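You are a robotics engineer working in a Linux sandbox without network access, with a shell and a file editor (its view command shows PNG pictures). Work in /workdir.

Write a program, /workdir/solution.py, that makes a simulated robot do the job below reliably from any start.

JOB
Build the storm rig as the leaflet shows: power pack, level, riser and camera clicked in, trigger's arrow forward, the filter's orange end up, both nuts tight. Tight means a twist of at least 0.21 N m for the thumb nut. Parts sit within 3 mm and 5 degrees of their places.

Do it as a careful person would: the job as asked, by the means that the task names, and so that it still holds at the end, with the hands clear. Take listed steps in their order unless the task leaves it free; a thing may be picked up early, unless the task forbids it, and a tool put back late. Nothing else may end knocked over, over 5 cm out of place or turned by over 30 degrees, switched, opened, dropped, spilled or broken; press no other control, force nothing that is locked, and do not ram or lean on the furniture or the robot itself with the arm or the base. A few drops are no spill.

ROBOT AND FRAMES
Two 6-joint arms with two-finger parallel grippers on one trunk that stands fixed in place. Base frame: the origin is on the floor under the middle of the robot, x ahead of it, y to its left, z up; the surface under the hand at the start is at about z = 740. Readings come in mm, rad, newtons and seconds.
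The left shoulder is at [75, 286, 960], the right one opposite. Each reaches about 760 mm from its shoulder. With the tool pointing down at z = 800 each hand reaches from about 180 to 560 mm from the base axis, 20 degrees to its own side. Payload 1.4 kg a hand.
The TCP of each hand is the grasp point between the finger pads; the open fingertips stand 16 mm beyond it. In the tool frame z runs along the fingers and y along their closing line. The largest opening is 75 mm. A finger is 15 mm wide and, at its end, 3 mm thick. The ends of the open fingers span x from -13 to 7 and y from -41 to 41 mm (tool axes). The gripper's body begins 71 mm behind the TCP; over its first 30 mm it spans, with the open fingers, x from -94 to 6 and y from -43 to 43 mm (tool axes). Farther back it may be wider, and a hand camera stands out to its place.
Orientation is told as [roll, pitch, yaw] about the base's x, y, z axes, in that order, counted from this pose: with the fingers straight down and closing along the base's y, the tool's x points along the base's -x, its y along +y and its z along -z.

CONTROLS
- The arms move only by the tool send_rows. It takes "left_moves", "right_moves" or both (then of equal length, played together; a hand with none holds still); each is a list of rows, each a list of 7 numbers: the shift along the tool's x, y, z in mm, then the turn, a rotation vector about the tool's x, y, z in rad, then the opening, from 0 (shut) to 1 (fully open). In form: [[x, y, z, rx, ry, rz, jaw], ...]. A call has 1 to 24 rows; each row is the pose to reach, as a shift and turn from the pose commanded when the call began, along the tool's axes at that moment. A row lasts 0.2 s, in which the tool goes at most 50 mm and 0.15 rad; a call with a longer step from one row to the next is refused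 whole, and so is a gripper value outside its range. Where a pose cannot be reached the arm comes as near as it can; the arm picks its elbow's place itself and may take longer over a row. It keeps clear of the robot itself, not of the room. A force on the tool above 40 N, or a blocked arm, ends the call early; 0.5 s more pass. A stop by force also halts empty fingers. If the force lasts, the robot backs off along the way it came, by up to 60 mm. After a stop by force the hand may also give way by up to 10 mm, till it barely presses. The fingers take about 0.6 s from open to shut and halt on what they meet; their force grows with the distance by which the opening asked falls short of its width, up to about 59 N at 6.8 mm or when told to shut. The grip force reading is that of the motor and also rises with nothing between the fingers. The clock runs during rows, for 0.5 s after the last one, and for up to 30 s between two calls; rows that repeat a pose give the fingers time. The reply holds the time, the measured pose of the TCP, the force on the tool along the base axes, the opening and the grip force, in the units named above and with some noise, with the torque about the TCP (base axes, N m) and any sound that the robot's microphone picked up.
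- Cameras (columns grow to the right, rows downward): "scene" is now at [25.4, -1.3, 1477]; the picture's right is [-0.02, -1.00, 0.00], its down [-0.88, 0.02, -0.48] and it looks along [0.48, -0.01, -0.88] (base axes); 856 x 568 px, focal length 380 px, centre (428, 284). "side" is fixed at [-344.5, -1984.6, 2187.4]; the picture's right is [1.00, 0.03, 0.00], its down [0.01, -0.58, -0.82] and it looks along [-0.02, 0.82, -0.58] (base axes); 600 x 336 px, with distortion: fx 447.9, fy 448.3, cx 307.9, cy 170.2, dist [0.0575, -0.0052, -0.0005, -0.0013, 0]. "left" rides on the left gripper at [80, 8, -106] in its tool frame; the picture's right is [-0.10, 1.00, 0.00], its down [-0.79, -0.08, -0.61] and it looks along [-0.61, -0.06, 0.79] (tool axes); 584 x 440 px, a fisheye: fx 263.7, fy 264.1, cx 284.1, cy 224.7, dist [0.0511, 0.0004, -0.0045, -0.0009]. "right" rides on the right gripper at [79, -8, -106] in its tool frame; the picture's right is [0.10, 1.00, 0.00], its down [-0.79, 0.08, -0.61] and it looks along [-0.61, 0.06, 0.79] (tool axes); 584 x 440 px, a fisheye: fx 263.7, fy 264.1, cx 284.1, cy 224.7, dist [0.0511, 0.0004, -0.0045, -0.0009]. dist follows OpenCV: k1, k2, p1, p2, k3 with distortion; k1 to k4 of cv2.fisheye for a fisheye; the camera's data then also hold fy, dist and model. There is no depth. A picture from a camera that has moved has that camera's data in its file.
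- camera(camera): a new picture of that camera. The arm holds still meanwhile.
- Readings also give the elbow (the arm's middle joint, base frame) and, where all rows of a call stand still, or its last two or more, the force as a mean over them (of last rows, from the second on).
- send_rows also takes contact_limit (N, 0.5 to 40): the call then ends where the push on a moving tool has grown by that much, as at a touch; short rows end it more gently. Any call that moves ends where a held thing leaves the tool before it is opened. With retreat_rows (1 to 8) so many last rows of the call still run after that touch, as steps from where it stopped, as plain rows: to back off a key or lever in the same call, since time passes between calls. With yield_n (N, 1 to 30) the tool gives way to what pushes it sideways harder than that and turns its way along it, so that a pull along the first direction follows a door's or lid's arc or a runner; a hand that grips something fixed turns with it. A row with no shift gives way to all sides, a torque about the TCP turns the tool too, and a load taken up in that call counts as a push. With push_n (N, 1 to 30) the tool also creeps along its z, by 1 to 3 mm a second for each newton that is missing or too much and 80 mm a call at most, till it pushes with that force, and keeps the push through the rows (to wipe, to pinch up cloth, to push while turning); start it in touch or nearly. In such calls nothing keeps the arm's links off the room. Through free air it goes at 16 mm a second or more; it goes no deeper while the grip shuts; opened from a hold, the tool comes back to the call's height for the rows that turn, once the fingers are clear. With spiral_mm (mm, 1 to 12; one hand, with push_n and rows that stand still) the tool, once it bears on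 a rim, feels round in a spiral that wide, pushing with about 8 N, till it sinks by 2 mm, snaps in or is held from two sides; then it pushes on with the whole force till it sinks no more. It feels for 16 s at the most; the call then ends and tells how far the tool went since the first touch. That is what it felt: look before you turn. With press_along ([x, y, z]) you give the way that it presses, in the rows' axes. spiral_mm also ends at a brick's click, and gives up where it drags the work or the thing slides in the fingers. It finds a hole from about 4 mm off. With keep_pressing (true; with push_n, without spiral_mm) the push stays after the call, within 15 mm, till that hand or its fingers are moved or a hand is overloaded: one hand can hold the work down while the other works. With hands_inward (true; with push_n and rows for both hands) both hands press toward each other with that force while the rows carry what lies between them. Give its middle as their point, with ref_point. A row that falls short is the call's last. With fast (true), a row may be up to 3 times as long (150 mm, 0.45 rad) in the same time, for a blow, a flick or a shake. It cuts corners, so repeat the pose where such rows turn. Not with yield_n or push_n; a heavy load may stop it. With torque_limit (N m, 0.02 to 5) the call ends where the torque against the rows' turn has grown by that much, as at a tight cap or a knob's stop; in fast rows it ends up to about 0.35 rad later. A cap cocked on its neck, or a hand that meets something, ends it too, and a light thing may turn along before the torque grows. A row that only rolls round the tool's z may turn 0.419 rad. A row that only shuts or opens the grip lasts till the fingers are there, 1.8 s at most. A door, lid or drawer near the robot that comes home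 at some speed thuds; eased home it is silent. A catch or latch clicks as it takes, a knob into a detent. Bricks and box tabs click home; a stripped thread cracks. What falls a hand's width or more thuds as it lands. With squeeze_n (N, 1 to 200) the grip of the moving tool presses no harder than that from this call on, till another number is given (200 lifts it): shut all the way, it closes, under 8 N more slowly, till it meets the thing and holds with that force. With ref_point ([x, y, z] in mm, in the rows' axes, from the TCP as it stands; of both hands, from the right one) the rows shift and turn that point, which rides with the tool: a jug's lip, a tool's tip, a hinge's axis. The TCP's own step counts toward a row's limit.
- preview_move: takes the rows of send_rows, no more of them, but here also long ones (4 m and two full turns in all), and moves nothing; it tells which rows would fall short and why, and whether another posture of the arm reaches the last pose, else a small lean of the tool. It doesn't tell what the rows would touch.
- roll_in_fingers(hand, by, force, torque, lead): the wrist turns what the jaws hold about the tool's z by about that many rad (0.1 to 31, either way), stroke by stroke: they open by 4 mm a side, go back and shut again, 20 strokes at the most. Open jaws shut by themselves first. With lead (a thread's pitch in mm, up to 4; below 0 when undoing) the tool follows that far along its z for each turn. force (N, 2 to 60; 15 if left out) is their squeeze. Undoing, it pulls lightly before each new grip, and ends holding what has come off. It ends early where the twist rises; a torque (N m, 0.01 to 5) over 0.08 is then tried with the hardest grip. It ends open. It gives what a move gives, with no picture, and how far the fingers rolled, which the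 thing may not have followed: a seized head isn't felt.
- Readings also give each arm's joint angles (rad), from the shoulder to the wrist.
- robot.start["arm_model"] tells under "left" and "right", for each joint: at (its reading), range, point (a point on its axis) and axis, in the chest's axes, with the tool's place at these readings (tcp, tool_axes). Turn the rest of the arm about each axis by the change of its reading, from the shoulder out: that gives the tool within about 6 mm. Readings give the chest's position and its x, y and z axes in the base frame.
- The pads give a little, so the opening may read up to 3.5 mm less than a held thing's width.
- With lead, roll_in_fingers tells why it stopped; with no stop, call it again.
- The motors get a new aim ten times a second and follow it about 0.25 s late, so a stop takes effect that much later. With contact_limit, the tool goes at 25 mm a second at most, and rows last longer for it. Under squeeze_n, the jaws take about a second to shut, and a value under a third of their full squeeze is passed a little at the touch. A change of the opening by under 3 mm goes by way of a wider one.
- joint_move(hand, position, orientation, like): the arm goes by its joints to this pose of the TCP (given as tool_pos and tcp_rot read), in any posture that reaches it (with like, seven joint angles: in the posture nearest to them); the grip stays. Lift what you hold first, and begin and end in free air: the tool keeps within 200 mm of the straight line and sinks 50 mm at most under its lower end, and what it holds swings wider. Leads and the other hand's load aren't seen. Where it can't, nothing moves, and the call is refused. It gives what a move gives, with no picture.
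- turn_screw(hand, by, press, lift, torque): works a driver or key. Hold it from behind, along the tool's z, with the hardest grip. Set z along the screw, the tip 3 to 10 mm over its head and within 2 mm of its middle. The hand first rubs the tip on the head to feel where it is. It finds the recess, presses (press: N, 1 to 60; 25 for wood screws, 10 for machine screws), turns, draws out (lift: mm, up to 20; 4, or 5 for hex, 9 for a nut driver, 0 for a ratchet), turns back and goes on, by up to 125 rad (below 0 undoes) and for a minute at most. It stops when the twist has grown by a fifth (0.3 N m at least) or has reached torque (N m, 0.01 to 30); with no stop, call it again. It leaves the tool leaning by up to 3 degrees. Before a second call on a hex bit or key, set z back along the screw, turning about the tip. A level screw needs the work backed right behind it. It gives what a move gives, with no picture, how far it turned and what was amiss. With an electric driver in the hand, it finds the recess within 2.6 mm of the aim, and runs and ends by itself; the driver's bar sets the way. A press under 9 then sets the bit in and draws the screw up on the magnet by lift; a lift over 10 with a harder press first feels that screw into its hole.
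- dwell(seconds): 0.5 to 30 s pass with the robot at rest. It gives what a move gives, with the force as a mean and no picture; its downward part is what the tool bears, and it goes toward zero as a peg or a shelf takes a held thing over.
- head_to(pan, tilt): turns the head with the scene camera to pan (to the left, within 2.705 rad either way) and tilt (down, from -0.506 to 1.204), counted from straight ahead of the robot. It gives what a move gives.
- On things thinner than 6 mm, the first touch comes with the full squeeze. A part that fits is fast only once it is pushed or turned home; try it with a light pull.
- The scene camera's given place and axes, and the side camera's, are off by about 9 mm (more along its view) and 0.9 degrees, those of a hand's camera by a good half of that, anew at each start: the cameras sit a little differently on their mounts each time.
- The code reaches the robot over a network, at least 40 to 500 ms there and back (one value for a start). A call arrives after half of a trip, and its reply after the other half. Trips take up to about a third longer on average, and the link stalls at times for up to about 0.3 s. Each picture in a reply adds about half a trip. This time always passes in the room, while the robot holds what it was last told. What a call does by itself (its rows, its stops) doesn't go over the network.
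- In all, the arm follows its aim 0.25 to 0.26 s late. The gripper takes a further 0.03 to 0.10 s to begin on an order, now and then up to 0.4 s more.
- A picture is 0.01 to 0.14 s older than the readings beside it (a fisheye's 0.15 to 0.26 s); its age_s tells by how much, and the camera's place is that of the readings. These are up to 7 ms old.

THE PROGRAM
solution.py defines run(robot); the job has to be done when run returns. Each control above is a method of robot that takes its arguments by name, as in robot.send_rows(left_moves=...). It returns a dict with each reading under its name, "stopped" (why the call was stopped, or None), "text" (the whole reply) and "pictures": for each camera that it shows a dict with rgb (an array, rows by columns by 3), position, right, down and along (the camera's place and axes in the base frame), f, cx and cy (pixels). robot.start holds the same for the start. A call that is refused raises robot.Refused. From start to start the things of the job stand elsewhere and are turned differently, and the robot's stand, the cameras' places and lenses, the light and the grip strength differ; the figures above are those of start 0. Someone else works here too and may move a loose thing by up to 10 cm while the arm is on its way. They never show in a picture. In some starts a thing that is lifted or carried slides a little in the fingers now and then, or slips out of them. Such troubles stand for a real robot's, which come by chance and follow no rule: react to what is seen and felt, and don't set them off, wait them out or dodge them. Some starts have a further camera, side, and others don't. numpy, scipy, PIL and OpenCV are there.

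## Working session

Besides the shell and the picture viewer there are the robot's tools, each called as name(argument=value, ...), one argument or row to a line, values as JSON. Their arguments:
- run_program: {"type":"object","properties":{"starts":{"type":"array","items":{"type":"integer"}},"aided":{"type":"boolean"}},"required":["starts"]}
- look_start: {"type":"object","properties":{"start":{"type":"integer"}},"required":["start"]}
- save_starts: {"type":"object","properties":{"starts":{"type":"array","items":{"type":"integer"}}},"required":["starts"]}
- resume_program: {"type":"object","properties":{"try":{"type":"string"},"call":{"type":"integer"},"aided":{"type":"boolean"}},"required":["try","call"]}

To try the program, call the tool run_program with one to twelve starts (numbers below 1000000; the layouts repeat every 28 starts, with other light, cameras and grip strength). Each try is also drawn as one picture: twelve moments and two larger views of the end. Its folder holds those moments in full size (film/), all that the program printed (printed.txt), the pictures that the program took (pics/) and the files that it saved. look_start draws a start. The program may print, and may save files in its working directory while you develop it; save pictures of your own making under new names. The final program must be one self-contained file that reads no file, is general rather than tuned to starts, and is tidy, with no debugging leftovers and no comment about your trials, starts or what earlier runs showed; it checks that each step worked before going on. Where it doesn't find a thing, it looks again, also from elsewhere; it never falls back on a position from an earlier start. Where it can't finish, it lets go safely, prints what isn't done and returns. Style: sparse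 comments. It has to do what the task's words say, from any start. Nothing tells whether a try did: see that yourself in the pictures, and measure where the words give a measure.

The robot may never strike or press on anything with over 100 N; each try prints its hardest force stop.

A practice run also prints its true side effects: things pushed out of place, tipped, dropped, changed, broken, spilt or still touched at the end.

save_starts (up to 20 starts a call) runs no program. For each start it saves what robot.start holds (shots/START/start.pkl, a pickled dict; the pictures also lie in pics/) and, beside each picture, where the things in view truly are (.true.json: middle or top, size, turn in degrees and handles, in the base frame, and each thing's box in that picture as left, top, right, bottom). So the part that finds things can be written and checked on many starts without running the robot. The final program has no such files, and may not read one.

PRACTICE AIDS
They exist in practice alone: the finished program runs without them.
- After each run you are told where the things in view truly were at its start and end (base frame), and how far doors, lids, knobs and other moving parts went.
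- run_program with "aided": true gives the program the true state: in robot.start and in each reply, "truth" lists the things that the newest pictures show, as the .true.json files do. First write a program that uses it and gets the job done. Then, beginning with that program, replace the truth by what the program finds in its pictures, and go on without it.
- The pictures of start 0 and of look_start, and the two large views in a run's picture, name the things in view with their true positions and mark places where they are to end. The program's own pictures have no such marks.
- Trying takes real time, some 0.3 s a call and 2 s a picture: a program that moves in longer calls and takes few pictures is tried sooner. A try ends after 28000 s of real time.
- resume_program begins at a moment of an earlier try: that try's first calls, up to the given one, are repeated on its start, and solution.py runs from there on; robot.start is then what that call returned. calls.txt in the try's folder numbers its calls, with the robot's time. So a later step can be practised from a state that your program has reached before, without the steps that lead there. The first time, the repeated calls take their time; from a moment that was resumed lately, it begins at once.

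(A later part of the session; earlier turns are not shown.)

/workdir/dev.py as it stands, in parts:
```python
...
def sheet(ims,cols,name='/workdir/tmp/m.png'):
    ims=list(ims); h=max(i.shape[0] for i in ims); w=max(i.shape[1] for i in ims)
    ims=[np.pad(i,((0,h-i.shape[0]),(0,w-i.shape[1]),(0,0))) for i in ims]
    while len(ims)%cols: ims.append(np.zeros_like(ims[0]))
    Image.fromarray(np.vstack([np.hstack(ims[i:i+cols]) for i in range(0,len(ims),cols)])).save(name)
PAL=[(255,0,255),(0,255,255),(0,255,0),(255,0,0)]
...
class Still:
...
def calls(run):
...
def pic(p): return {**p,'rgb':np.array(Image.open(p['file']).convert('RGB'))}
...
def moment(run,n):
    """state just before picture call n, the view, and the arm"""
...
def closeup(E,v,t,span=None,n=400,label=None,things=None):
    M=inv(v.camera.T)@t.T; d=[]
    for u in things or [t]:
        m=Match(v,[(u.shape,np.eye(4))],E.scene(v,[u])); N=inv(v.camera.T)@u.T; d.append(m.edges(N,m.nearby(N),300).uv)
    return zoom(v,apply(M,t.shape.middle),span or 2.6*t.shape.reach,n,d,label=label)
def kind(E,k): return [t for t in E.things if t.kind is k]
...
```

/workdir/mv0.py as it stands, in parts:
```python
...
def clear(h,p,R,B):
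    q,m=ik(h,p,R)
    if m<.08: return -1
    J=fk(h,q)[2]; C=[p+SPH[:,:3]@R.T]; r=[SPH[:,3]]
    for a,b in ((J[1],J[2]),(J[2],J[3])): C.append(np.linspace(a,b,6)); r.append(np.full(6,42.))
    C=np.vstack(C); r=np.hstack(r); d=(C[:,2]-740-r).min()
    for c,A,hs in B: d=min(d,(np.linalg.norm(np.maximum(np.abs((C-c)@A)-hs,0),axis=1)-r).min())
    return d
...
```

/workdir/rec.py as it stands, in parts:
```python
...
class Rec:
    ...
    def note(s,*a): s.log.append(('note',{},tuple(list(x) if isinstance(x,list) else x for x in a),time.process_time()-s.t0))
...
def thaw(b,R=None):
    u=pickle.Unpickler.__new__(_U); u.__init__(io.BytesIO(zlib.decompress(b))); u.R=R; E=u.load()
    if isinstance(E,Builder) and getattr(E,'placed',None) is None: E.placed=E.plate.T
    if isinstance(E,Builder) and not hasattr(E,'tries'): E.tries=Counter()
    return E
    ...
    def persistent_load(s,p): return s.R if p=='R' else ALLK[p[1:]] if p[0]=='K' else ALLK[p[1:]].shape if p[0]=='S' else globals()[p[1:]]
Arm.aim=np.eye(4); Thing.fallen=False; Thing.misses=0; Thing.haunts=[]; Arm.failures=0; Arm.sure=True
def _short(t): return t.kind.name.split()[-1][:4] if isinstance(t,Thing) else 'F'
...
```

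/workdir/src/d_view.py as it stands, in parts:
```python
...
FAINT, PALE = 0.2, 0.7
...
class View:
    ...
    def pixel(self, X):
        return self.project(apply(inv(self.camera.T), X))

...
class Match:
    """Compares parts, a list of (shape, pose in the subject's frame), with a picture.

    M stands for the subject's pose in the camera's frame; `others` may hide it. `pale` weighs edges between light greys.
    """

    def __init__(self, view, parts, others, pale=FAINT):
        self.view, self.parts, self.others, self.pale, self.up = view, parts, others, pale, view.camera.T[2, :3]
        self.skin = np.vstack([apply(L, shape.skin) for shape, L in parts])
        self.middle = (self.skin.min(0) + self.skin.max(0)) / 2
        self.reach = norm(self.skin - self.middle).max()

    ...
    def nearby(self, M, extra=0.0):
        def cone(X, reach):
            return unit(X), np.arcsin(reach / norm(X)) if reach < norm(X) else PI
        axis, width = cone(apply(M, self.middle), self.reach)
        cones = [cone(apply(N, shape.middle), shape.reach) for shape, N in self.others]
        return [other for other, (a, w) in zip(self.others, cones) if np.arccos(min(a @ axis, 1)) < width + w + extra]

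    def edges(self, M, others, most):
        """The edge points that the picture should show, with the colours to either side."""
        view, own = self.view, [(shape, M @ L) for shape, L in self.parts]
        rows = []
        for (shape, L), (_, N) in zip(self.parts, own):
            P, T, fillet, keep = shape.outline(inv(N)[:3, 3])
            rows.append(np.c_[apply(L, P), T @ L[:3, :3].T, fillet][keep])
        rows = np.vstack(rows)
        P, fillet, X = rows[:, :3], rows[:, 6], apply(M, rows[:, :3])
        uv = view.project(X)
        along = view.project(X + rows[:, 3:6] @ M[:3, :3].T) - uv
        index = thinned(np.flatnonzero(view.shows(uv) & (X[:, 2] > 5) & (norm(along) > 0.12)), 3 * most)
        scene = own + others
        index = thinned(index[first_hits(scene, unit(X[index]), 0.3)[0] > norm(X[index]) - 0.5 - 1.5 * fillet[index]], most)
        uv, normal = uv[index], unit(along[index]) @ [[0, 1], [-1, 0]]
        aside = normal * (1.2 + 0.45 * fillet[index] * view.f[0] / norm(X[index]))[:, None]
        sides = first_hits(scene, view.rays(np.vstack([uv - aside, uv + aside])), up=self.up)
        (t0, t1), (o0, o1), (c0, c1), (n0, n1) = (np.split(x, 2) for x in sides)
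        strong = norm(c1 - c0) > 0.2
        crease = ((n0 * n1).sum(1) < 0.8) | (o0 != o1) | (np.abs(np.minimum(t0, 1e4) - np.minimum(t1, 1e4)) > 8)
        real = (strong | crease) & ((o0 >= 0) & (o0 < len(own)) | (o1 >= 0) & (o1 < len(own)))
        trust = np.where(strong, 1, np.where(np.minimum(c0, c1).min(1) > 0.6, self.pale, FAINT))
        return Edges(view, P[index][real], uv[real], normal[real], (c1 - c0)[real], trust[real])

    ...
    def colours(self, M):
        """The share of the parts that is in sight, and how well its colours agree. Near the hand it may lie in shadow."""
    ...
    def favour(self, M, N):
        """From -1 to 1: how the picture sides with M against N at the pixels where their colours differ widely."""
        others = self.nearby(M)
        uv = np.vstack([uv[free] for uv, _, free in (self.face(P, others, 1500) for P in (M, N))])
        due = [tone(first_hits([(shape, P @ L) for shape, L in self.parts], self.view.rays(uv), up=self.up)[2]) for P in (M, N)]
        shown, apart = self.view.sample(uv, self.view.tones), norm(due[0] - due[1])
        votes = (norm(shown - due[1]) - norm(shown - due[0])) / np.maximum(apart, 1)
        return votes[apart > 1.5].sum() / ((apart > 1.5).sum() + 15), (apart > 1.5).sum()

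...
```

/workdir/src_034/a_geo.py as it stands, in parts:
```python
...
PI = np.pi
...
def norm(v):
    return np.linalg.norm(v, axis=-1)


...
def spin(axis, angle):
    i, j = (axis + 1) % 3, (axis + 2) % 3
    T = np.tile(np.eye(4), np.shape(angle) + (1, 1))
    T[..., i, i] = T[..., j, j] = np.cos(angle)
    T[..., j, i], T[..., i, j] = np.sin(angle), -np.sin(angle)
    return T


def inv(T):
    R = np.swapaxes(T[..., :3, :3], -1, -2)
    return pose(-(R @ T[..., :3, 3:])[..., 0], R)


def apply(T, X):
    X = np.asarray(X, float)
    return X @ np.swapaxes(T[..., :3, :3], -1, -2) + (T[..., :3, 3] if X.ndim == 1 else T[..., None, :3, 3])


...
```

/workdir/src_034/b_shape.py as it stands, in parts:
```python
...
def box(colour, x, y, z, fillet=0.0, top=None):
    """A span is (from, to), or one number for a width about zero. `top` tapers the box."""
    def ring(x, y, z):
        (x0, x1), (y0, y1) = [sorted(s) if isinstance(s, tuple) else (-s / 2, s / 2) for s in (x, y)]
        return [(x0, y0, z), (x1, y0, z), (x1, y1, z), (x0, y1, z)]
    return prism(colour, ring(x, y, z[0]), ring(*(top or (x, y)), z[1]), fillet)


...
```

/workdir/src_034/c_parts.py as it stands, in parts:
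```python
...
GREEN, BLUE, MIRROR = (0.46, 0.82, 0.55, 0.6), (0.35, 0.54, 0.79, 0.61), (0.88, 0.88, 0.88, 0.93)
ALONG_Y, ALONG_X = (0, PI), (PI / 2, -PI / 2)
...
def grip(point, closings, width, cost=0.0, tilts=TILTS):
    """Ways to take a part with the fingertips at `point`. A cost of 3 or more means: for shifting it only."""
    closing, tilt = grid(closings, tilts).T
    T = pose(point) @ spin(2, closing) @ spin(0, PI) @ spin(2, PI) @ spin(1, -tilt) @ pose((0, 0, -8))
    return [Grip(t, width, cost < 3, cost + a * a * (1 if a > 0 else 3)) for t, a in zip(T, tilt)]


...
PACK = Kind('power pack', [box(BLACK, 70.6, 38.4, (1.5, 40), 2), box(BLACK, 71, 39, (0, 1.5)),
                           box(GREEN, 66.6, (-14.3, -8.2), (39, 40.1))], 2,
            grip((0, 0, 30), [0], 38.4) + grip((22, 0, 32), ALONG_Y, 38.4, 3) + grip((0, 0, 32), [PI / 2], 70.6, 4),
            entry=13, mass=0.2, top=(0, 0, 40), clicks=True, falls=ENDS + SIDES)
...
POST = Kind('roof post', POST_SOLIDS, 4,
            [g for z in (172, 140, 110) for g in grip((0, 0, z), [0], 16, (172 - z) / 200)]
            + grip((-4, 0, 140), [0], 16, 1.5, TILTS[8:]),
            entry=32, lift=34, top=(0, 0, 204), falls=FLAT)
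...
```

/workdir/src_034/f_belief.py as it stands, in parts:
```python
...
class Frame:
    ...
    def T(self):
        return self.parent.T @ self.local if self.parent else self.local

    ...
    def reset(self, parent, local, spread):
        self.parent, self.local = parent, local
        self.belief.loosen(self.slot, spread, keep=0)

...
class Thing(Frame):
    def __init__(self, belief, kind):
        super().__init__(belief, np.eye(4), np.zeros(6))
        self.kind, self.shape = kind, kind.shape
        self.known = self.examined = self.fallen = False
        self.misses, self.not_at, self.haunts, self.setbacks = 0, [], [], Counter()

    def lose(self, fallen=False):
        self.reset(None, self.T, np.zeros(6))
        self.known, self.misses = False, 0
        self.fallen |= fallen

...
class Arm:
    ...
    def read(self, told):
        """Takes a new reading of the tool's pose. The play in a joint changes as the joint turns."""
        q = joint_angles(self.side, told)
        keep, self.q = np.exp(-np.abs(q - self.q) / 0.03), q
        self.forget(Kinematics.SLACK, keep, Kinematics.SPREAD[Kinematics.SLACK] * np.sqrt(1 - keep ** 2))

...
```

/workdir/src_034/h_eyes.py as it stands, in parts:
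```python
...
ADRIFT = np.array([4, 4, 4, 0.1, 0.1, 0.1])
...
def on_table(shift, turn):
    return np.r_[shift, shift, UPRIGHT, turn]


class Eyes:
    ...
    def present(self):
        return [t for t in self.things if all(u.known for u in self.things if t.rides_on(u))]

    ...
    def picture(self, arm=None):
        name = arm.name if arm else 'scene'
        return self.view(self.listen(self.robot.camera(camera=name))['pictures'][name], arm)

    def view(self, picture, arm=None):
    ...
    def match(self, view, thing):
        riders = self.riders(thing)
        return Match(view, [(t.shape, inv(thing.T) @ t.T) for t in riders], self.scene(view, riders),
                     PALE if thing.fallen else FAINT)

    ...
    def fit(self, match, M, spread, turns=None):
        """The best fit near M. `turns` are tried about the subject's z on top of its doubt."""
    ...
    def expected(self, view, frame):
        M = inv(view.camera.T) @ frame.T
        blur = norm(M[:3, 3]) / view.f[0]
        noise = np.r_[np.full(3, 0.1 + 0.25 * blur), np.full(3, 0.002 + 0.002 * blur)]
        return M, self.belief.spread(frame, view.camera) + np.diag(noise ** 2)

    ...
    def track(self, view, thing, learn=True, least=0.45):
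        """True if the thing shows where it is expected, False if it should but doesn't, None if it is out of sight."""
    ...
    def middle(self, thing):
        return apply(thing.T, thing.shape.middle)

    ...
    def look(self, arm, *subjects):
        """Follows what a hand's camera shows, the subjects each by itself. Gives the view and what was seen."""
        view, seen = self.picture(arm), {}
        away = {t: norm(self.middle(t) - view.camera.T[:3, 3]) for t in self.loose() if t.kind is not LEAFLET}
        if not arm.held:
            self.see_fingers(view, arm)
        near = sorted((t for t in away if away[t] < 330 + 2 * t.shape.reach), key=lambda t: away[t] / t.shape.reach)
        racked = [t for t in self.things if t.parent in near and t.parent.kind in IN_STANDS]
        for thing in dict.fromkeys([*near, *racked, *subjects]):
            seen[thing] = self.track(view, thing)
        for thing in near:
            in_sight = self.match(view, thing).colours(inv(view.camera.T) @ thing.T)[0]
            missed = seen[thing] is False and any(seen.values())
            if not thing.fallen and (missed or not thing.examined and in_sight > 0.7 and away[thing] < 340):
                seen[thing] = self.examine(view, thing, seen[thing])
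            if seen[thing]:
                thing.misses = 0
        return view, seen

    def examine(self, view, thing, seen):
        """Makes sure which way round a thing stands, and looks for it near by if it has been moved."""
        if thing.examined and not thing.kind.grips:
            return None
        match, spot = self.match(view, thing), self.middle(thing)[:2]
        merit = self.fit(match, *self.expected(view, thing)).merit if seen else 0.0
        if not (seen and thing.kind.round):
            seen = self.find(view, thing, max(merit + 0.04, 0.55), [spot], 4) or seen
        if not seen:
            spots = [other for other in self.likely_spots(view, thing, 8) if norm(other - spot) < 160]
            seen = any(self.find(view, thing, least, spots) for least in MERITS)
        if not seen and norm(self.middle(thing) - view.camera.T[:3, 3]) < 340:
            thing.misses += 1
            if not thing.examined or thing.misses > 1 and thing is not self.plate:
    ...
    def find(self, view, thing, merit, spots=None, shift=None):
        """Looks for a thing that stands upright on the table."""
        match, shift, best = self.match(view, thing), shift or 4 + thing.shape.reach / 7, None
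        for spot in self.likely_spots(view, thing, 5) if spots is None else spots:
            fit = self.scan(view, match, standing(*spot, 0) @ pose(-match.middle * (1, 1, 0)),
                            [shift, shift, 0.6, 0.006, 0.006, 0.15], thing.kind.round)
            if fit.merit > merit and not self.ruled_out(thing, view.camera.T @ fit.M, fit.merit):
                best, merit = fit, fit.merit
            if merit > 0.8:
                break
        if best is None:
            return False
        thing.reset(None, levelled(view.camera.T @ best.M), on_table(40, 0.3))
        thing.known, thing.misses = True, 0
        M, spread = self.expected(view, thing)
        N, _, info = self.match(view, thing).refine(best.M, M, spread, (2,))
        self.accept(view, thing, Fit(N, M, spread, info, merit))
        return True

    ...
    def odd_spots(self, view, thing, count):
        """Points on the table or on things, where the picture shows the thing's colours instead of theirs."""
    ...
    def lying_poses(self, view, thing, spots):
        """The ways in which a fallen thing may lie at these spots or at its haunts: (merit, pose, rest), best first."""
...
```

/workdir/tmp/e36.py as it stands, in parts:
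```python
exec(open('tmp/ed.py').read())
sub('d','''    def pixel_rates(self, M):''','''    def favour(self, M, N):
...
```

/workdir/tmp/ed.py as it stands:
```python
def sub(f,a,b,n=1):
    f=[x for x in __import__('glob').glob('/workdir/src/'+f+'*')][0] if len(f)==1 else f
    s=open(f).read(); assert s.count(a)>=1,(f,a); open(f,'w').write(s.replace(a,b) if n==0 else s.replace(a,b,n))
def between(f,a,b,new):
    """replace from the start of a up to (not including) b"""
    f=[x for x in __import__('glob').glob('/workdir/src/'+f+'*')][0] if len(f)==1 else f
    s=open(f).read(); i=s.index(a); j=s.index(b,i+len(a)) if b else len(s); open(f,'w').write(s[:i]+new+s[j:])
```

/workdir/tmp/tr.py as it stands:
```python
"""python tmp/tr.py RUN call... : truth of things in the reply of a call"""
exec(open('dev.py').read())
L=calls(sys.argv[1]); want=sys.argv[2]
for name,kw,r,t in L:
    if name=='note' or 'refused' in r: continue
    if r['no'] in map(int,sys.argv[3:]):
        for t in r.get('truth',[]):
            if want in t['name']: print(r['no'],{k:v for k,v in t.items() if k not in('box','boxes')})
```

```bash
cd /workdir && cat > tmp/e37.py <<'EOF'
exec(open('tmp/ed.py').read())
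sub('d',"(apart > 1.5).sum() + 15), (apart > 1.5).sum()","(apart > 1.5).sum() + 15)")
sub('f',"self.misses, self.not_at, self.haunts, self.setbacks = 0, [], [], Counter()","self.misses, self.front, self.not_at, self.haunts, self.setbacks = 0, 0.0, [], [], Counter()")
sub('f',"self.known, self.misses = False, 0","self.known, self.misses, self.front = False, 0, 0.0")
sub('h',"thing.known, thing.misses = True, 0","thing.known, thing.misses, thing.front = True, 0, 0.0")
sub('h',"""            if seen[thing]:
                thing.misses = 0
        return view, seen
""","""            if seen[thing]:
                thing.misses = 0
                if thing.kind.rests and len(thing.kind.twins) == 1 and thing.front < 1.5 and away[thing] < 340:
                    self.check_front(view, thing)
        return view, seen

    def check_front(self, view, thing):
        \"\"\"Some parts look much the same from behind. Adds up the evidence, and turns the part about if need be.\"\"\"
        match, (M, spread) = self.match(view, thing), self.expected(view, thing)
        ahead, about = (self.fit(match, P, spread + np.diag(on_table(2, 0.01) ** 2)) for P in (M, M @ spin(2, PI)))
        thing.front += match.favour(ahead.M, about.M) + 4 * (ahead.merit - about.merit)
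        if thing.front < -0.4:
            self.note('turned about', thing.kind.name, thing.front)
            thing.front *= -1
            thing.reset(None, thing.T @ spin(2, PI), ADRIFT / 2 if thing.fallen else on_table(3, 0.04))
            self.track(view, thing)
""")
sub('c',"""box(GREEN, 66.6, (-14.3, -8.2), (39, 40.1))], 2,
            grip((0, 0, 30), [0], 38.4) + grip((22, 0, 32), ALONG_Y, 38.4, 3) + grip((0, 0, 32), [PI / 2], 70.6, 4),""",
"""box(GREEN, 66.6, (-14.3, -8.2), (39, 40.1))], 1,
            grip((0, 0, 30), ALONG_Y, 38.4) + [g for s in (-1, 1) for g in grip((22 * s, 0, 32), ALONG_Y, 38.4, 3)]
            + grip((0, 0, 32), ALONG_X, 70.6, 4),""")
EOF
python tmp/e37.py; sed -i 's/^Arm.aim=np.eye(4); /Arm.aim=np.eye(4); Thing.front=0.; /' rec.py
cat > tmp/path.py <<'EOF'
"""python tmp/path.py RUN from to : commanded tool path and where it stopped"""
exec(open('dev.py').read())
L=calls(sys.argv[1])
for name,kw,r,t in L:
    if name=='send_rows' and 'refused' not in r and int(sys.argv[2])<=r['no']<=int(sys.argv[3]):
        h='left' if 'left_moves' in kw else 'right'
        print(r['no'],h,len(kw[h+'_moves']),np.round(r[h+'_tool_pos']),np.degrees(r[h+'_tcp_rot']).round(),r[h+'_grip_width'],r['stopped'],r.get('heard',''))
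EOF
python tmp/path.py 034_start76 336 343; python tmp/path.py 034_start82 455 466; python show.py 034_start82 0 460 760 | cut -c1-220 | grep -v guesses; python tmp/tr.py 034_start82 post 466 470 480 500 520 568 600 622 660 673 700 750| grep -v "605.0, 270"
```

```text
336 right 7 [ 454. -384.  848.] [  5. -19. -91.] 19.8 None 
337 right 3 [ 453. -382.  846.] [  4. -19. -91.] 19.8 None 
338 right 3 [ 454. -383.  847.] [  5. -19. -91.] 19.8 None 
339 right 3 [ 457. -382.  849.] [  5. -19. -91.] 19.8 None 
340 right 1 [ 455. -382.  849.] [  5. -18. -91.] 1.0 None 
341 right 7 [ 455. -381.  881.] [  5. -18. -91.] 1.0 None 
342 right 17 [ 366. -165. 1022.] [  4. -13.   2.] 0.0 stopped in row 17 (right hand): the held thing left the tool; the commanded pose is now the measured one thud, thud, thud
343 right 20 [  74. -536. 1006.] [ -0.  -8. -86.] 74.9 None 
455 right 16 [  79. -533. 1007.] [ -0.  -8. -86.] 10.0 None 
456 left 23 [560. 270. 959.] [ -1. -50.   1.] 34.0 None 
458 left 6 [582. 267. 942.] [ -1. -50.   1.] 34.0 None 
460 left 7 [603. 268. 924.] [ -1. -51.   2.] 34.0 None 
461 left 3 [604. 267. 926.] [ -1. -51.   2.] 34.0 None 
462 left 3 [604. 268. 925.] [ -1. -51.   2.] 34.0 None 
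463 left 1 [604. 268. 925.] [ -2. -51.   1.] 15.2 None 
464 left 9 [603. 268. 967.] [ -2. -51.   1.] 6.4 None 
465 left 23 [  77.  534. 1008.] [-0. -9. 86.] 75.2 None 
== 034_start82
464 PRINT Setback: the roof post slipped out of the fingers.
477 decide roof post [(0.38, 0), (0.12, 102), (0.16, 90), (0.15, 92), (0.23, 90), (0.22, 83), (0.14, 90), (0.34, 2), (0.35, 3), (0.27, 81), (0.14, 90)]
484 decide roof post [(-0.58, 105), (0.1, 90), (0.14, 67), (0.14, 90), (0.18, 23), (0.18, 90), (0.09, 90), (0.3, 13), (0.05, 90), (0.09, 90)]
490 decide roof post [(0.14, 23), (0.09, 74), (0.21, 90), (0.2, 87), (0.2, 90), (0.1, 22)]
501 decide roof post [(0.13, 84), (0.12, 90), (0.36, 91), (0.38, 90), (0.09, 90), (0.09, 90), (0.2, 91), (0.05, 90)]
509 decide roof post [(0.06, 89), (0.1, 90), (0.21, 88), (0.26, 90)]
517 decide roof post [(0.08, 89), (0.07, 90), (0.1, 90), (0.16, 90), (0.01, 85), (0.06, 90), (0.35, 3), (0.23, 92), (0.01, 90), (-1.58, 132), (0.07, 90)]
523 decide roof post [(0.3, 5), (0.25, 84), (0.23, 90), (0.21, 88), (0.26, 90), (0.19, 89), (0.08, 90)]
532 decide roof post [(0.42, 95), (0.12, 90), (0.46, 95), (0.12, 90)]
532 step 10 roof post left 50.0 5.9 False
553 aimed [-0.3 -1.2 37. ]
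557 lowered [-2.1 -1.9 32.9]
558 spiral [17.4 2.8 -3.1]
560 seen [17.7 2.3 -3.6]
563 left [0.1 -0.1 0.3] [] True
563 step 11 roof post right 70.0 6.8 True
568 PRINT Setback: the roof post does not stand as expected.
579 decide roof post [(0.42, 91), (0.41, 92), (0.1, 90), (0.41, 91), (0.41, 88), (0.13, 90), (0.38, 90), (0.14, 90), (0.13, 95)]
589 decide roof post [(0.33, 79), (0.05, 90), (0.14, 90), (0.01, 90), (0.39, 90), (0.14, 90)]
595 decide roof post [(0.38, 93), (0.37, 90), (0.27, 99), (0.06, 90)]
605 decide roof post [(0.25, 88), (0.26, 90), (0.21, 92), (0.12, 90), (0.11, 99), (0.0, 90), (0.35, 89), (0.14, 90), (0.27, 92), (0.27, 90)]
611 decide roof post [(0.36, 93), (0.1, 90), (0.24, 95), (0.22, 90), (0.42, 92), (0.12, 90)]
611 step 11 roof post right 55.0 8.3 True
622 PRINT Setback: the fingers did not get hold of the roof post.
634 decide roof post [(0.08, 99), (0.33, 95), (0.15, 90), (0.33, 93), (0.36, 88), (0.12, 90), (-0.38, 106)]
642 decide roof post [(0.16, 92), (0.06, 90), (0.28, 94), (0.32, 90), (0.12, 90), (0.06, 90)]
648 decide roof post [(0.24, 91), (0.04, 90), (0.11, 95), (0.18, 90), (0.32, 88), (0.13, 90)]
660 decide roof post [(0.33, 92), (0.36, 90), (0.3, 89), (0.14, 90)]
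668 decide roof post [(0.2, 93), (0.36, 90), (0.31, 93), (0.19, 90), (0.31, 89), (0.04, 90), (0.38, 95), (0.16, 90)]
673 PRINT Setback: the left arm was stopped on its way.
674 PRINT Setback: the left arm fell short of its way.
684 decide roof post [(0.16, 90), (0.05, 90), (0.15, 83), (0.04, 90), (0.2, 94), (0.06, 90), (-1.0, 120)]
693 decide roof post [(0.25, 82), (0.11, 90)]
721 decide roof post [(-0.14, 95), (0.08, 90), (0.18, 96), (0.14, 90), (0.13, 91), (0.27, 90), (0.21, 91), (0.21, 90), (0.14, 76), (0.16, 89), (0.13, 90)]
735 decide roof post [(0.23, 91), (0.29, 90), (0.03, 69), (0.16, 90), (-0.0, 88), (0.3, 90), (0.35, 81)]
748 decide roof post [(0.16, 83), (0.06, 90), (0.21, 83), (0.05, 90), (0.12, 94), (0.04, 90), (0.14, 88), (0.12, 90), (0.12, 87), (0.13, 90)]
750 PRINT Setback: no roof post is in sight.
466 {'name': 'roof post', 'centre': [605.0, 269.0, 847.0], 'size': [16.0, 16.0, 204.0], 'yaw': -90.0, 'tilt': 0, 'foot_top_z': [745.0, 949.0]}
466 {'name': 'roof post', 'centre': [605.0, 200.0, 847.0], 'size': [16.0, 16.0, 204.0], 'yaw': -90.0, 'tilt': 0, 'foot_top_z': [745.0, 949.0]}
470 {'name': 'roof post', 'centre': [605.0, 269.0, 847.0], 'size': [16.0, 16.0, 204.0], 'yaw': -90.0, 'tilt': 0, 'foot_top_z': [745.0, 949.0]}
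470 {'name': 'roof post', 'centre': [605.0, 200.0, 847.0], 'size': [16.0, 16.0, 204.0], 'yaw': -90.0, 'tilt': 0, 'foot_top_z': [745.0, 949.0]}
480 {'name': 'roof post', 'centre': [605.0, 269.0, 847.0], 'size': [16.0, 16.0, 204.0], 'yaw': -90.0, 'tilt': 0, 'foot_top_z': [745.0, 949.0]}
480 {'name': 'roof post', 'centre': [605.0, 200.0, 847.0], 'size': [16.0, 16.0, 204.0], 'yaw': -90.0, 'tilt': 0, 'foot_top_z': [745.0, 949.0]}
500 {'name': 'roof post', 'centre': [605.0, 269.0, 847.0], 'size': [16.0, 16.0, 204.0], 'yaw': -90.0, 'tilt': 0, 'foot_top_z': [745.0, 949.0]}
500 {'name': 'roof post', 'centre': [605.0, 200.0, 847.0], 'size': [16.0, 16.0, 204.0], 'yaw': -90.0, 'tilt': 0, 'foot_top_z': [745.0, 949.0]}
520 {'name': 'roof post', 'centre': [605.0, 269.0, 847.0], 'size': [16.0, 16.0, 204.0], 'yaw': -90.0, 'tilt': 0, 'foot_top_z': [745.0, 949.0]}
520 {'name': 'roof post', 'centre': [605.0, 200.0, 847.0], 'size': [16.0, 16.0, 204.0], 'yaw': -90.0, 'tilt': 0, 'foot_top_z': [745.0, 949.0]}
568 {'name': 'roof post', 'centre': [605.0, 269.0, 847.0], 'size': [16.0, 16.0, 204.0], 'yaw': -90.0, 'tilt': 0, 'foot_top_z': [745.0, 949.0]}
568 {'name': 'roof post', 'centre': [373.0, -241.0, 851.0], 'size': [16.0, 16.0, 204.0], 'yaw': -178.0, 'tilt': 0, 'foot_top_z': [749.0, 953.0]}
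600 {'name': 'roof post', 'centre': [605.0, 269.0, 847.0], 'size': [16.0, 16.0, 204.0], 'yaw': -90.0, 'tilt': 0, 'foot_top_z': [745.0, 949.0]}
600 {'name': 'roof post', 'centre': [373.0, -241.0, 851.0], 'size': [16.0, 16.0, 204.0], 'yaw': -178.0, 'tilt': 0, 'foot_top_z': [749.0, 953.0]}
622 {'name': 'roof post', 'centre': [605.0, 269.0, 847.0], 'size': [16.0, 16.0, 204.0], 'yaw': -90.0, 'tilt': 0, 'foot_top_z': [745.0, 949.0]}
622 {'name': 'roof post', 'centre': [373.0, -241.0, 851.0], 'size': [16.0, 16.0, 204.0], 'yaw': -178.0, 'tilt': 0, 'foot_top_z': [749.0, 953.0]}
660 {'name': 'roof post', 'centre': [605.0, 269.0, 847.0], 'size': [16.0, 16.0, 204.0], 'yaw': -90.0, 'tilt': 0, 'foot_top_z': [745.0, 949.0]}
660 {'name': 'roof post', 'centre': [373.0, -241.0, 851.0], 'size': [16.0, 16.0, 204.0], 'yaw': -178.0, 'tilt': 0, 'foot_top_z': [749.0, 953.0]}
673 {'name': 'roof post', 'centre': [614.0, 261.0, 847.0], 'size': [16.0, 16.0, 204.0], 'yaw': -90.0, 'tilt': 8, 'foot_top_z': [745.0, 950.0]}
673 {'name': 'roof post', 'centre': [373.0, -241.0, 851.0], 'size': [16.0, 16.0, 204.0], 'yaw': -178.0, 'tilt': 0, 'foot_top_z': [749.0, 953.0]}
700 {'name': 'roof post', 'centre': [373.0, -241.0, 851.0], 'size': [16.0, 16.0, 204.0], 'yaw': -178.0, 'tilt': 0, 'foot_top_z': [749.0, 953.0]}
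750 {'name': 'roof post', 'centre': [373.0, -241.0, 851.0], 'size': [16.0, 16.0, 204.0], 'yaw': -178.0, 'tilt': 0, 'foot_top_z': [749.0, 953.0]}
```

View /workdir/runs/034_start82/film.png

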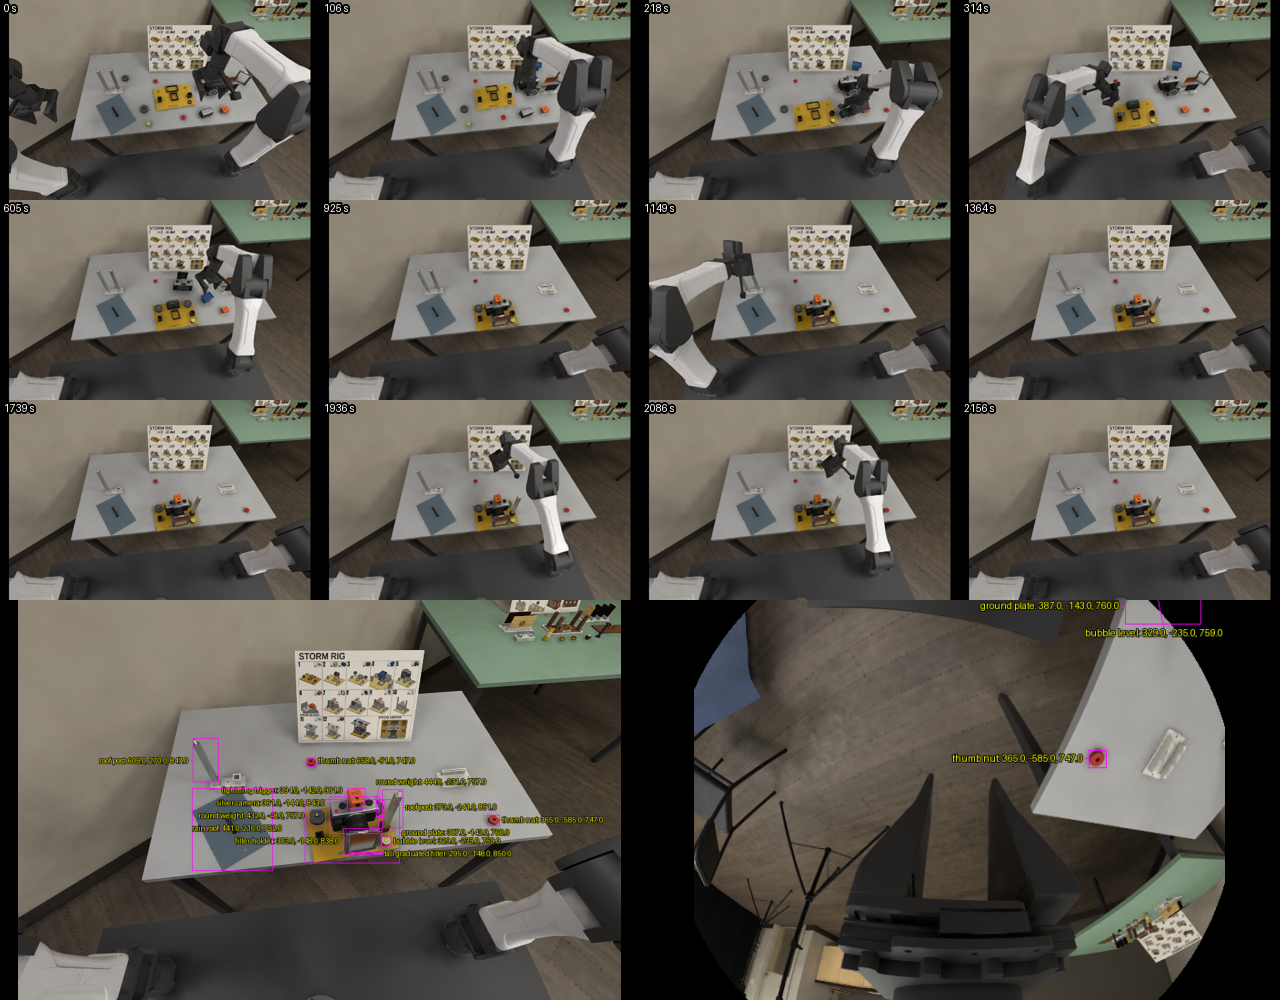

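```bash
cd /workdir && cat > tmp/t4.py <<'EOF'
exec(open('dev.py').read())
run='034_start82'; L=calls(run); ims=[]
pics=[r['no'] for name,kw,r,t in L if name=='camera' and 'refused' not in r and 464<=r['no']<=525]
for n in pics:
    E,arm,r=moment(run,n)
    part=[t for t in E.things if t.kind is POST and t.fallen][0]
    part.reset(*part.rack,[1.2, 0.8, 0.4, 0.02, 0.006, 0.015]); part.known=True; part.fallen=False
    if arm: v,seen=E.look(arm,part)
    else: TR.clear(); v=E.picture(); E.track(v,part,learn=False)
    m=E.match(v,part); M=inv(v.camera.T)@part.T
    print(n,arm and arm.name[0],[x for x in TR if 'post' in x],np.round(m.colours(M),2),'eye',apply(inv(part.T),v.camera.T[:3,3]).round())
    if m.colours(M)[0]>.15: ims.append(closeup(E,v,part,260,300,n))
sheet(ims[:15],5)
EOF
python tmp/t4.py
```

```text
466 None ['post0.95/1'] [0.91 0.96] eye [ 273. -568.  745.]
467 None ['post0.95/1'] [0.91 0.96] eye [ 273. -568.  745.]
470 r ['post0.98/21'] [0.51 0.97] eye [483. -54. 174.]
475 l ['post0.82/1', 'post0.83/3'] [0.92 0.96] eye [-193. -144.  273.]
477 l ['post0.91/1', 'post0.91/4'] [0.55 0.98] eye [  48. -245.  187.]
479 l ['post0.85/4', 'post0.83/6'] [0.48 0.98] eye [  82. -186.  140.]
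482 l ['post0.77/1', 'post0.86/1'] [0.54 0.96] eye [-164.  -90.  164.]
484 l ['post0.81/19'] [0.71 0.94] eye [ -15. -172.  251.]
486 l ['post0.79/1', 'post0.87/1'] [0.62 0.94] eye [-233. -111.  143.]
488 l ['post0.89/0', 'post0.86/0'] [0.91 0.97] eye [ 149. -173.  271.]
490 l ['post0.81/1', 'post0.90/1'] [0.93 0.93] eye [ -83. -230.  300.]
494 r [] [0. 0.] eye [357. -89. 178.]
496 r [] [0. 0.] eye [425. -42. 152.]
501 l ['post0.96/0'] [0. 0.] eye [103. -55. 166.]
503 l ['post0.92/8', 'post0.88/0'] [0.91 0.98] eye [ 113. -200.  194.]
507 r [] [0. 0.] eye [495. -55. 144.]
509 r ['post0.91/2', 'post0.86/0'] [0.23 0.98] eye [368. -88. 146.]
511 r ['post0.93/1', 'post0.92/1'] [0.9  0.97] eye [ 154. -234.  165.]
515 l ['post0.95/3'] [0.88 0.95] eye [-248. -494.  152.]
517 l [] [0. 0.] eye [ -33. -385.  287.]
519 l ['post0.93/3', 'post0.90/2'] [0.9  0.97] eye [  55. -323.  188.]
521 l ['post0.69/1', 'post0.86/3'] [0.92 0.97] eye [-180. -119.  236.]
523 l ['post0.83/1', 'post0.87/1'] [0.93 0.96] eye [ -64. -163.  317.]
525 l [] [0. 0.] eye [ 191. -146.  170.]
```

View /workdir/tmp/m.png

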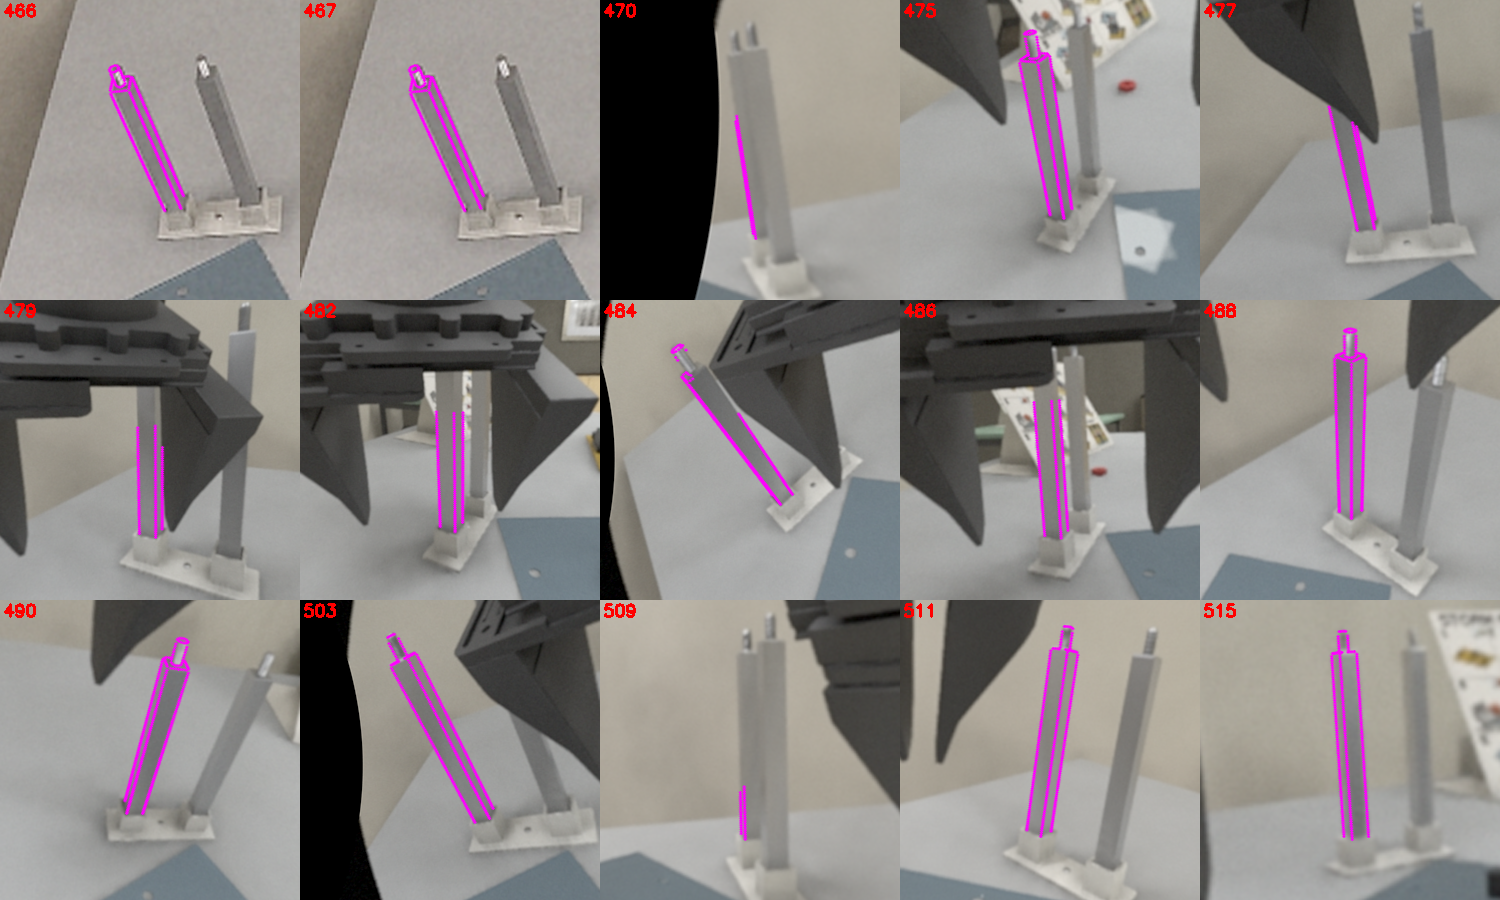

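```bash
cd /workdir && cat > tmp/t5.py <<'EOF'
"""python tmp/t5.py KIND runs... : guesses at fallen things against truth"""
exec(open('dev.py').read())
K=globals()[sys.argv[1]]
for run in sys.argv[2:]:
    L=calls(run); state=None; out=[]
    for name,kw,r,t in L:
        if name=='note':
            if r[0]=='state': state=r[1]
        elif name=='camera' and 'refused' not in r and kw['camera']!='scene' and len(out)<14:
            tr=[u for u in r['truth'] if u['name']==K.name and u['centre'][2]>700]
            if not tr: continue
            E=thaw(state,Still(None)); arm={a.name:a for a in E.arms}[kw['camera']]
            ts=[t for t in E.things if t.kind is K and t.fallen and t is not arm.held]
            if not ts: continue
            th=ts[0]; th.known=False; th.not_at=[]
            others=[E.middle(t) for t in E.present() if t.kind is K]
            tr=[u for u in tr if all(norm(o-u['centre'])>30 for o in others) and norm(np.array(u['centre'])-arm.camera.T[:3,3])<400]
            if not tr: continue
            v=E.view(pic(r['pictures'][arm.name]),arm)
            g=[(m,norm(apply(T,K.shape.middle)-tr[0]['centre'])) for m,T,_ in E.lying_poses(v,th,E.odd_spots(v,th,4))]
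            out.append(f"{r['no']}:{max([m for m,d in g if d<25],default=0):.2f}/{max([m for m,d in g if d>=25],default=0):.2f}")
    if out: print(run,' '.join(out),flush=True)
EOF
R=$(cd runs; ls -d 033_* 034_start82 029_start12 026_*); (python tmp/t5.py POST $R > tmp/o1.txt 2>&1 &  python tmp/t5.py LEVEL $R > tmp/o2.txt 2>&1; wait); cat tmp/o1.txt tmp/o2.txt
python - <<'EOF'
exec(open('/workdir/tmp/ed.py').read())
sub('d',"np.where(np.minimum(c0, c1).min(1) > 0.6, self.pale, FAINT))","np.where((np.minimum(c0, c1).min(1) > 0.6) & (o0 != o1), self.pale, FAINT))")
sub('d',"`pale` weighs edges between light greys.","`pale` weighs its outline against a like grey.")
EOF
(python tmp/t5.py POST $R > tmp/o1.txt 2>&1 &  python tmp/t5.py LEVEL $R > tmp/o2.txt 2>&1; wait); cat tmp/o1.txt tmp/o2.txt
```

```text
033_start20 112:0.00/0.39 114:0.00/0.83 118:0.00/0.52 122:0.00/0.79 130:0.00/0.50 132:0.00/0.50 146:0.00/0.64 148:0.00/0.35 150:0.00/0.48 152:0.00/0.72 154:0.00/0.61 161:0.00/0.58 166:0.00/0.79 205:0.00/0.40
033_start25 403:0.00/0.60 407:0.00/0.42 409:0.00/0.22 411:0.58/0.20 416:0.74/0.78 418:0.00/0.34 420:0.00/0.43 422:0.52/0.42 429:0.75/0.00 434:0.73/0.74 436:0.00/0.56
034_start82 475:0.00/0.78 477:0.00/0.67 479:0.00/0.62 482:0.00/0.65 484:0.66/0.55 486:0.00/0.49 488:0.47/0.58 490:0.00/0.66 494:0.00/0.52 501:0.00/0.00 503:0.00/0.59 509:0.00/0.50 511:0.00/0.57 519:0.00/0.83
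029_start12 109:0.56/0.41 111:0.00/0.51 113:0.85/0.28 118:0.92/0.24 124:0.62/0.29 126:0.76/0.64 128:0.74/0.54 130:0.78/0.19 132:0.69/0.18 141:0.63/0.48 146:0.79/0.22 148:0.00/0.63 150:0.00/0.30 156:0.00/0.56
033_start14 74:0.71/0.27 79:0.81/0.35 81:0.78/0.56 86:0.71/0.39 89:0.71/0.72 101:0.55/0.49 107:0.61/0.48 112:0.78/0.63 114:0.57/0.65 119:0.53/0.82 125:0.79/0.42 129:0.77/0.00 134:0.66/0.45 139:0.59/0.27
033_start21 193:0.59/0.40 198:0.59/0.57 200:0.75/0.44 202:0.63/0.58 204:0.69/0.45 214:0.51/0.43 216:0.58/0.39
033_start22 287:0.00/0.44 289:0.73/0.25 293:0.00/0.49 297:0.00/0.21 303:0.00/0.52 309:0.00/0.00 315:0.81/0.53 318:0.83/0.64 321:0.00/0.46 323:0.77/0.59 325:0.63/0.22 327:0.68/0.65 329:0.71/0.49 332:0.85/0.59
033_start20 112:0.00/0.40 114:0.00/0.83 118:0.00/0.39 122:0.00/0.79 130:0.00/0.44 132:0.00/0.51 146:0.00/0.56 148:0.00/0.35 150:0.00/0.34 152:0.00/0.68 154:0.00/0.55 161:0.00/0.58 166:0.00/0.78 205:0.00/0.39
033_start25 403:0.00/0.61 407:0.00/0.39 409:0.00/0.36 411:0.65/0.31 416:0.70/0.00 418:0.00/0.43 420:0.00/0.13 422:0.00/0.46 429:0.84/0.00 434:0.77/0.00 436:0.00/0.58
034_start82 475:0.78/0.67 477:0.00/0.69 479:0.00/0.58 482:0.00/0.64 484:0.66/0.60 486:0.00/0.52 488:0.85/0.59 490:0.66/0.57 494:0.00/0.55 501:0.00/0.30 503:0.82/0.42 509:0.00/0.46 511:0.90/0.34 519:0.00/0.83
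029_start12 109:0.64/0.36 111:0.00/0.51 113:0.86/0.34 118:0.92/0.25 124:0.77/0.50 126:0.77/0.65 128:0.71/0.54 130:0.80/0.21 132:0.69/0.18 141:0.63/0.46 146:0.80/0.26 148:0.00/0.63 150:0.00/0.40 156:0.00/0.56
033_start14 74:0.73/0.25 79:0.81/0.35 81:0.78/0.55 86:0.71/0.37 89:0.67/0.52 101:0.46/0.51 107:0.65/0.48 112:0.73/0.58 114:0.54/0.72 119:0.62/0.81 125:0.78/0.42 129:0.79/0.00 134:0.68/0.54 139:0.62/0.31
033_start21 193:0.63/0.53 198:0.63/0.57 200:0.77/0.45 202:0.66/0.58 204:0.79/0.52 214:0.60/0.46 216:0.60/0.36
033_start22 287:0.00/0.43 289:0.72/0.26 293:0.00/0.49 297:0.00/0.20 303:0.00/0.53 309:0.00/0.00 315:0.84/0.53 318:0.85/0.64 321:0.00/0.51 323:0.81/0.58 325:0.61/0.22 327:0.65/0.65 329:0.74/0.55 332:0.80/0.58
```

```bash
cd /workdir && cat > tmp/t6.py <<'EOF'
"""python tmp/t6.py KIND run:call... : guesses drawn"""
exec(open('dev.py').read())
K=globals()[sys.argv[1]]; ims=[]
for a in sys.argv[2:]:
    run,n=a.split(':'); E,arm,r=moment(run,int(n)); th=[t for t in E.things if t.kind is K and t.fallen][0]; th.known=False; th.not_at=[]
    v=E.picture(arm); spots=E.odd_spots(v,th,4); g=E.lying_poses(v,th,spots)
    im=np.clip(v.rgb*150,0,255).astype(np.uint8).copy()
    for k,(m,T,_) in enumerate(g[:2]):
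        mt=E.match(v,th); M=inv(v.camera.T)@T
        for x,y in mt.edges(M,mt.nearby(M),70).uv: cv2.circle(im,(int(x*16),int(y*16)),12,PAL[k],-1,cv2.LINE_AA,4)
    for x,y in v.pixel(np.array(spots).reshape(-1,3)): cv2.circle(im,(int(x),int(y)),7,(255,0,0),1)
    cv2.putText(im,f'{a} {[round(float(x[0]),2) for x in g[:3]]}',(3,16),0,.55,(255,0,0),2); ims.append(im)
    print(a,[(u['centre'],u['tilt'],u['yaw']) for u in r['truth'] if u['name']==K.name])
sheet(ims,3)
EOF
python tmp/t6.py POST 033_start20:114 033_start20:122 033_start20:152 033_start25:418 033_start25:436 034_start82:519
```

```text
033_start20:114 [([505.0, 420.0, 847.0], 0, -90.0), ([476.0, 343.0, 751.0], 90, 9.0)]
033_start20:122 [([505.0, 420.0, 847.0], 0, -90.0), ([476.0, 343.0, 751.0], 90, 9.0)]
033_start20:152 [([505.0, 420.0, 847.0], 0, -90.0), ([476.0, 343.0, 751.0], 90, 9.0)]
033_start25:418 [([388.0, 47.0, 748.0], 90, -69.0), ([455.0, 250.0, 847.0], 0, -90.0)]
033_start25:436 [([388.0, 47.0, 748.0], 90, -69.0), ([455.0, 250.0, 847.0], 0, -90.0)]
034_start82:519 [([605.0, 269.0, 847.0], 0, -90.0), ([605.0, 200.0, 847.0], 0, -90.0)]
```

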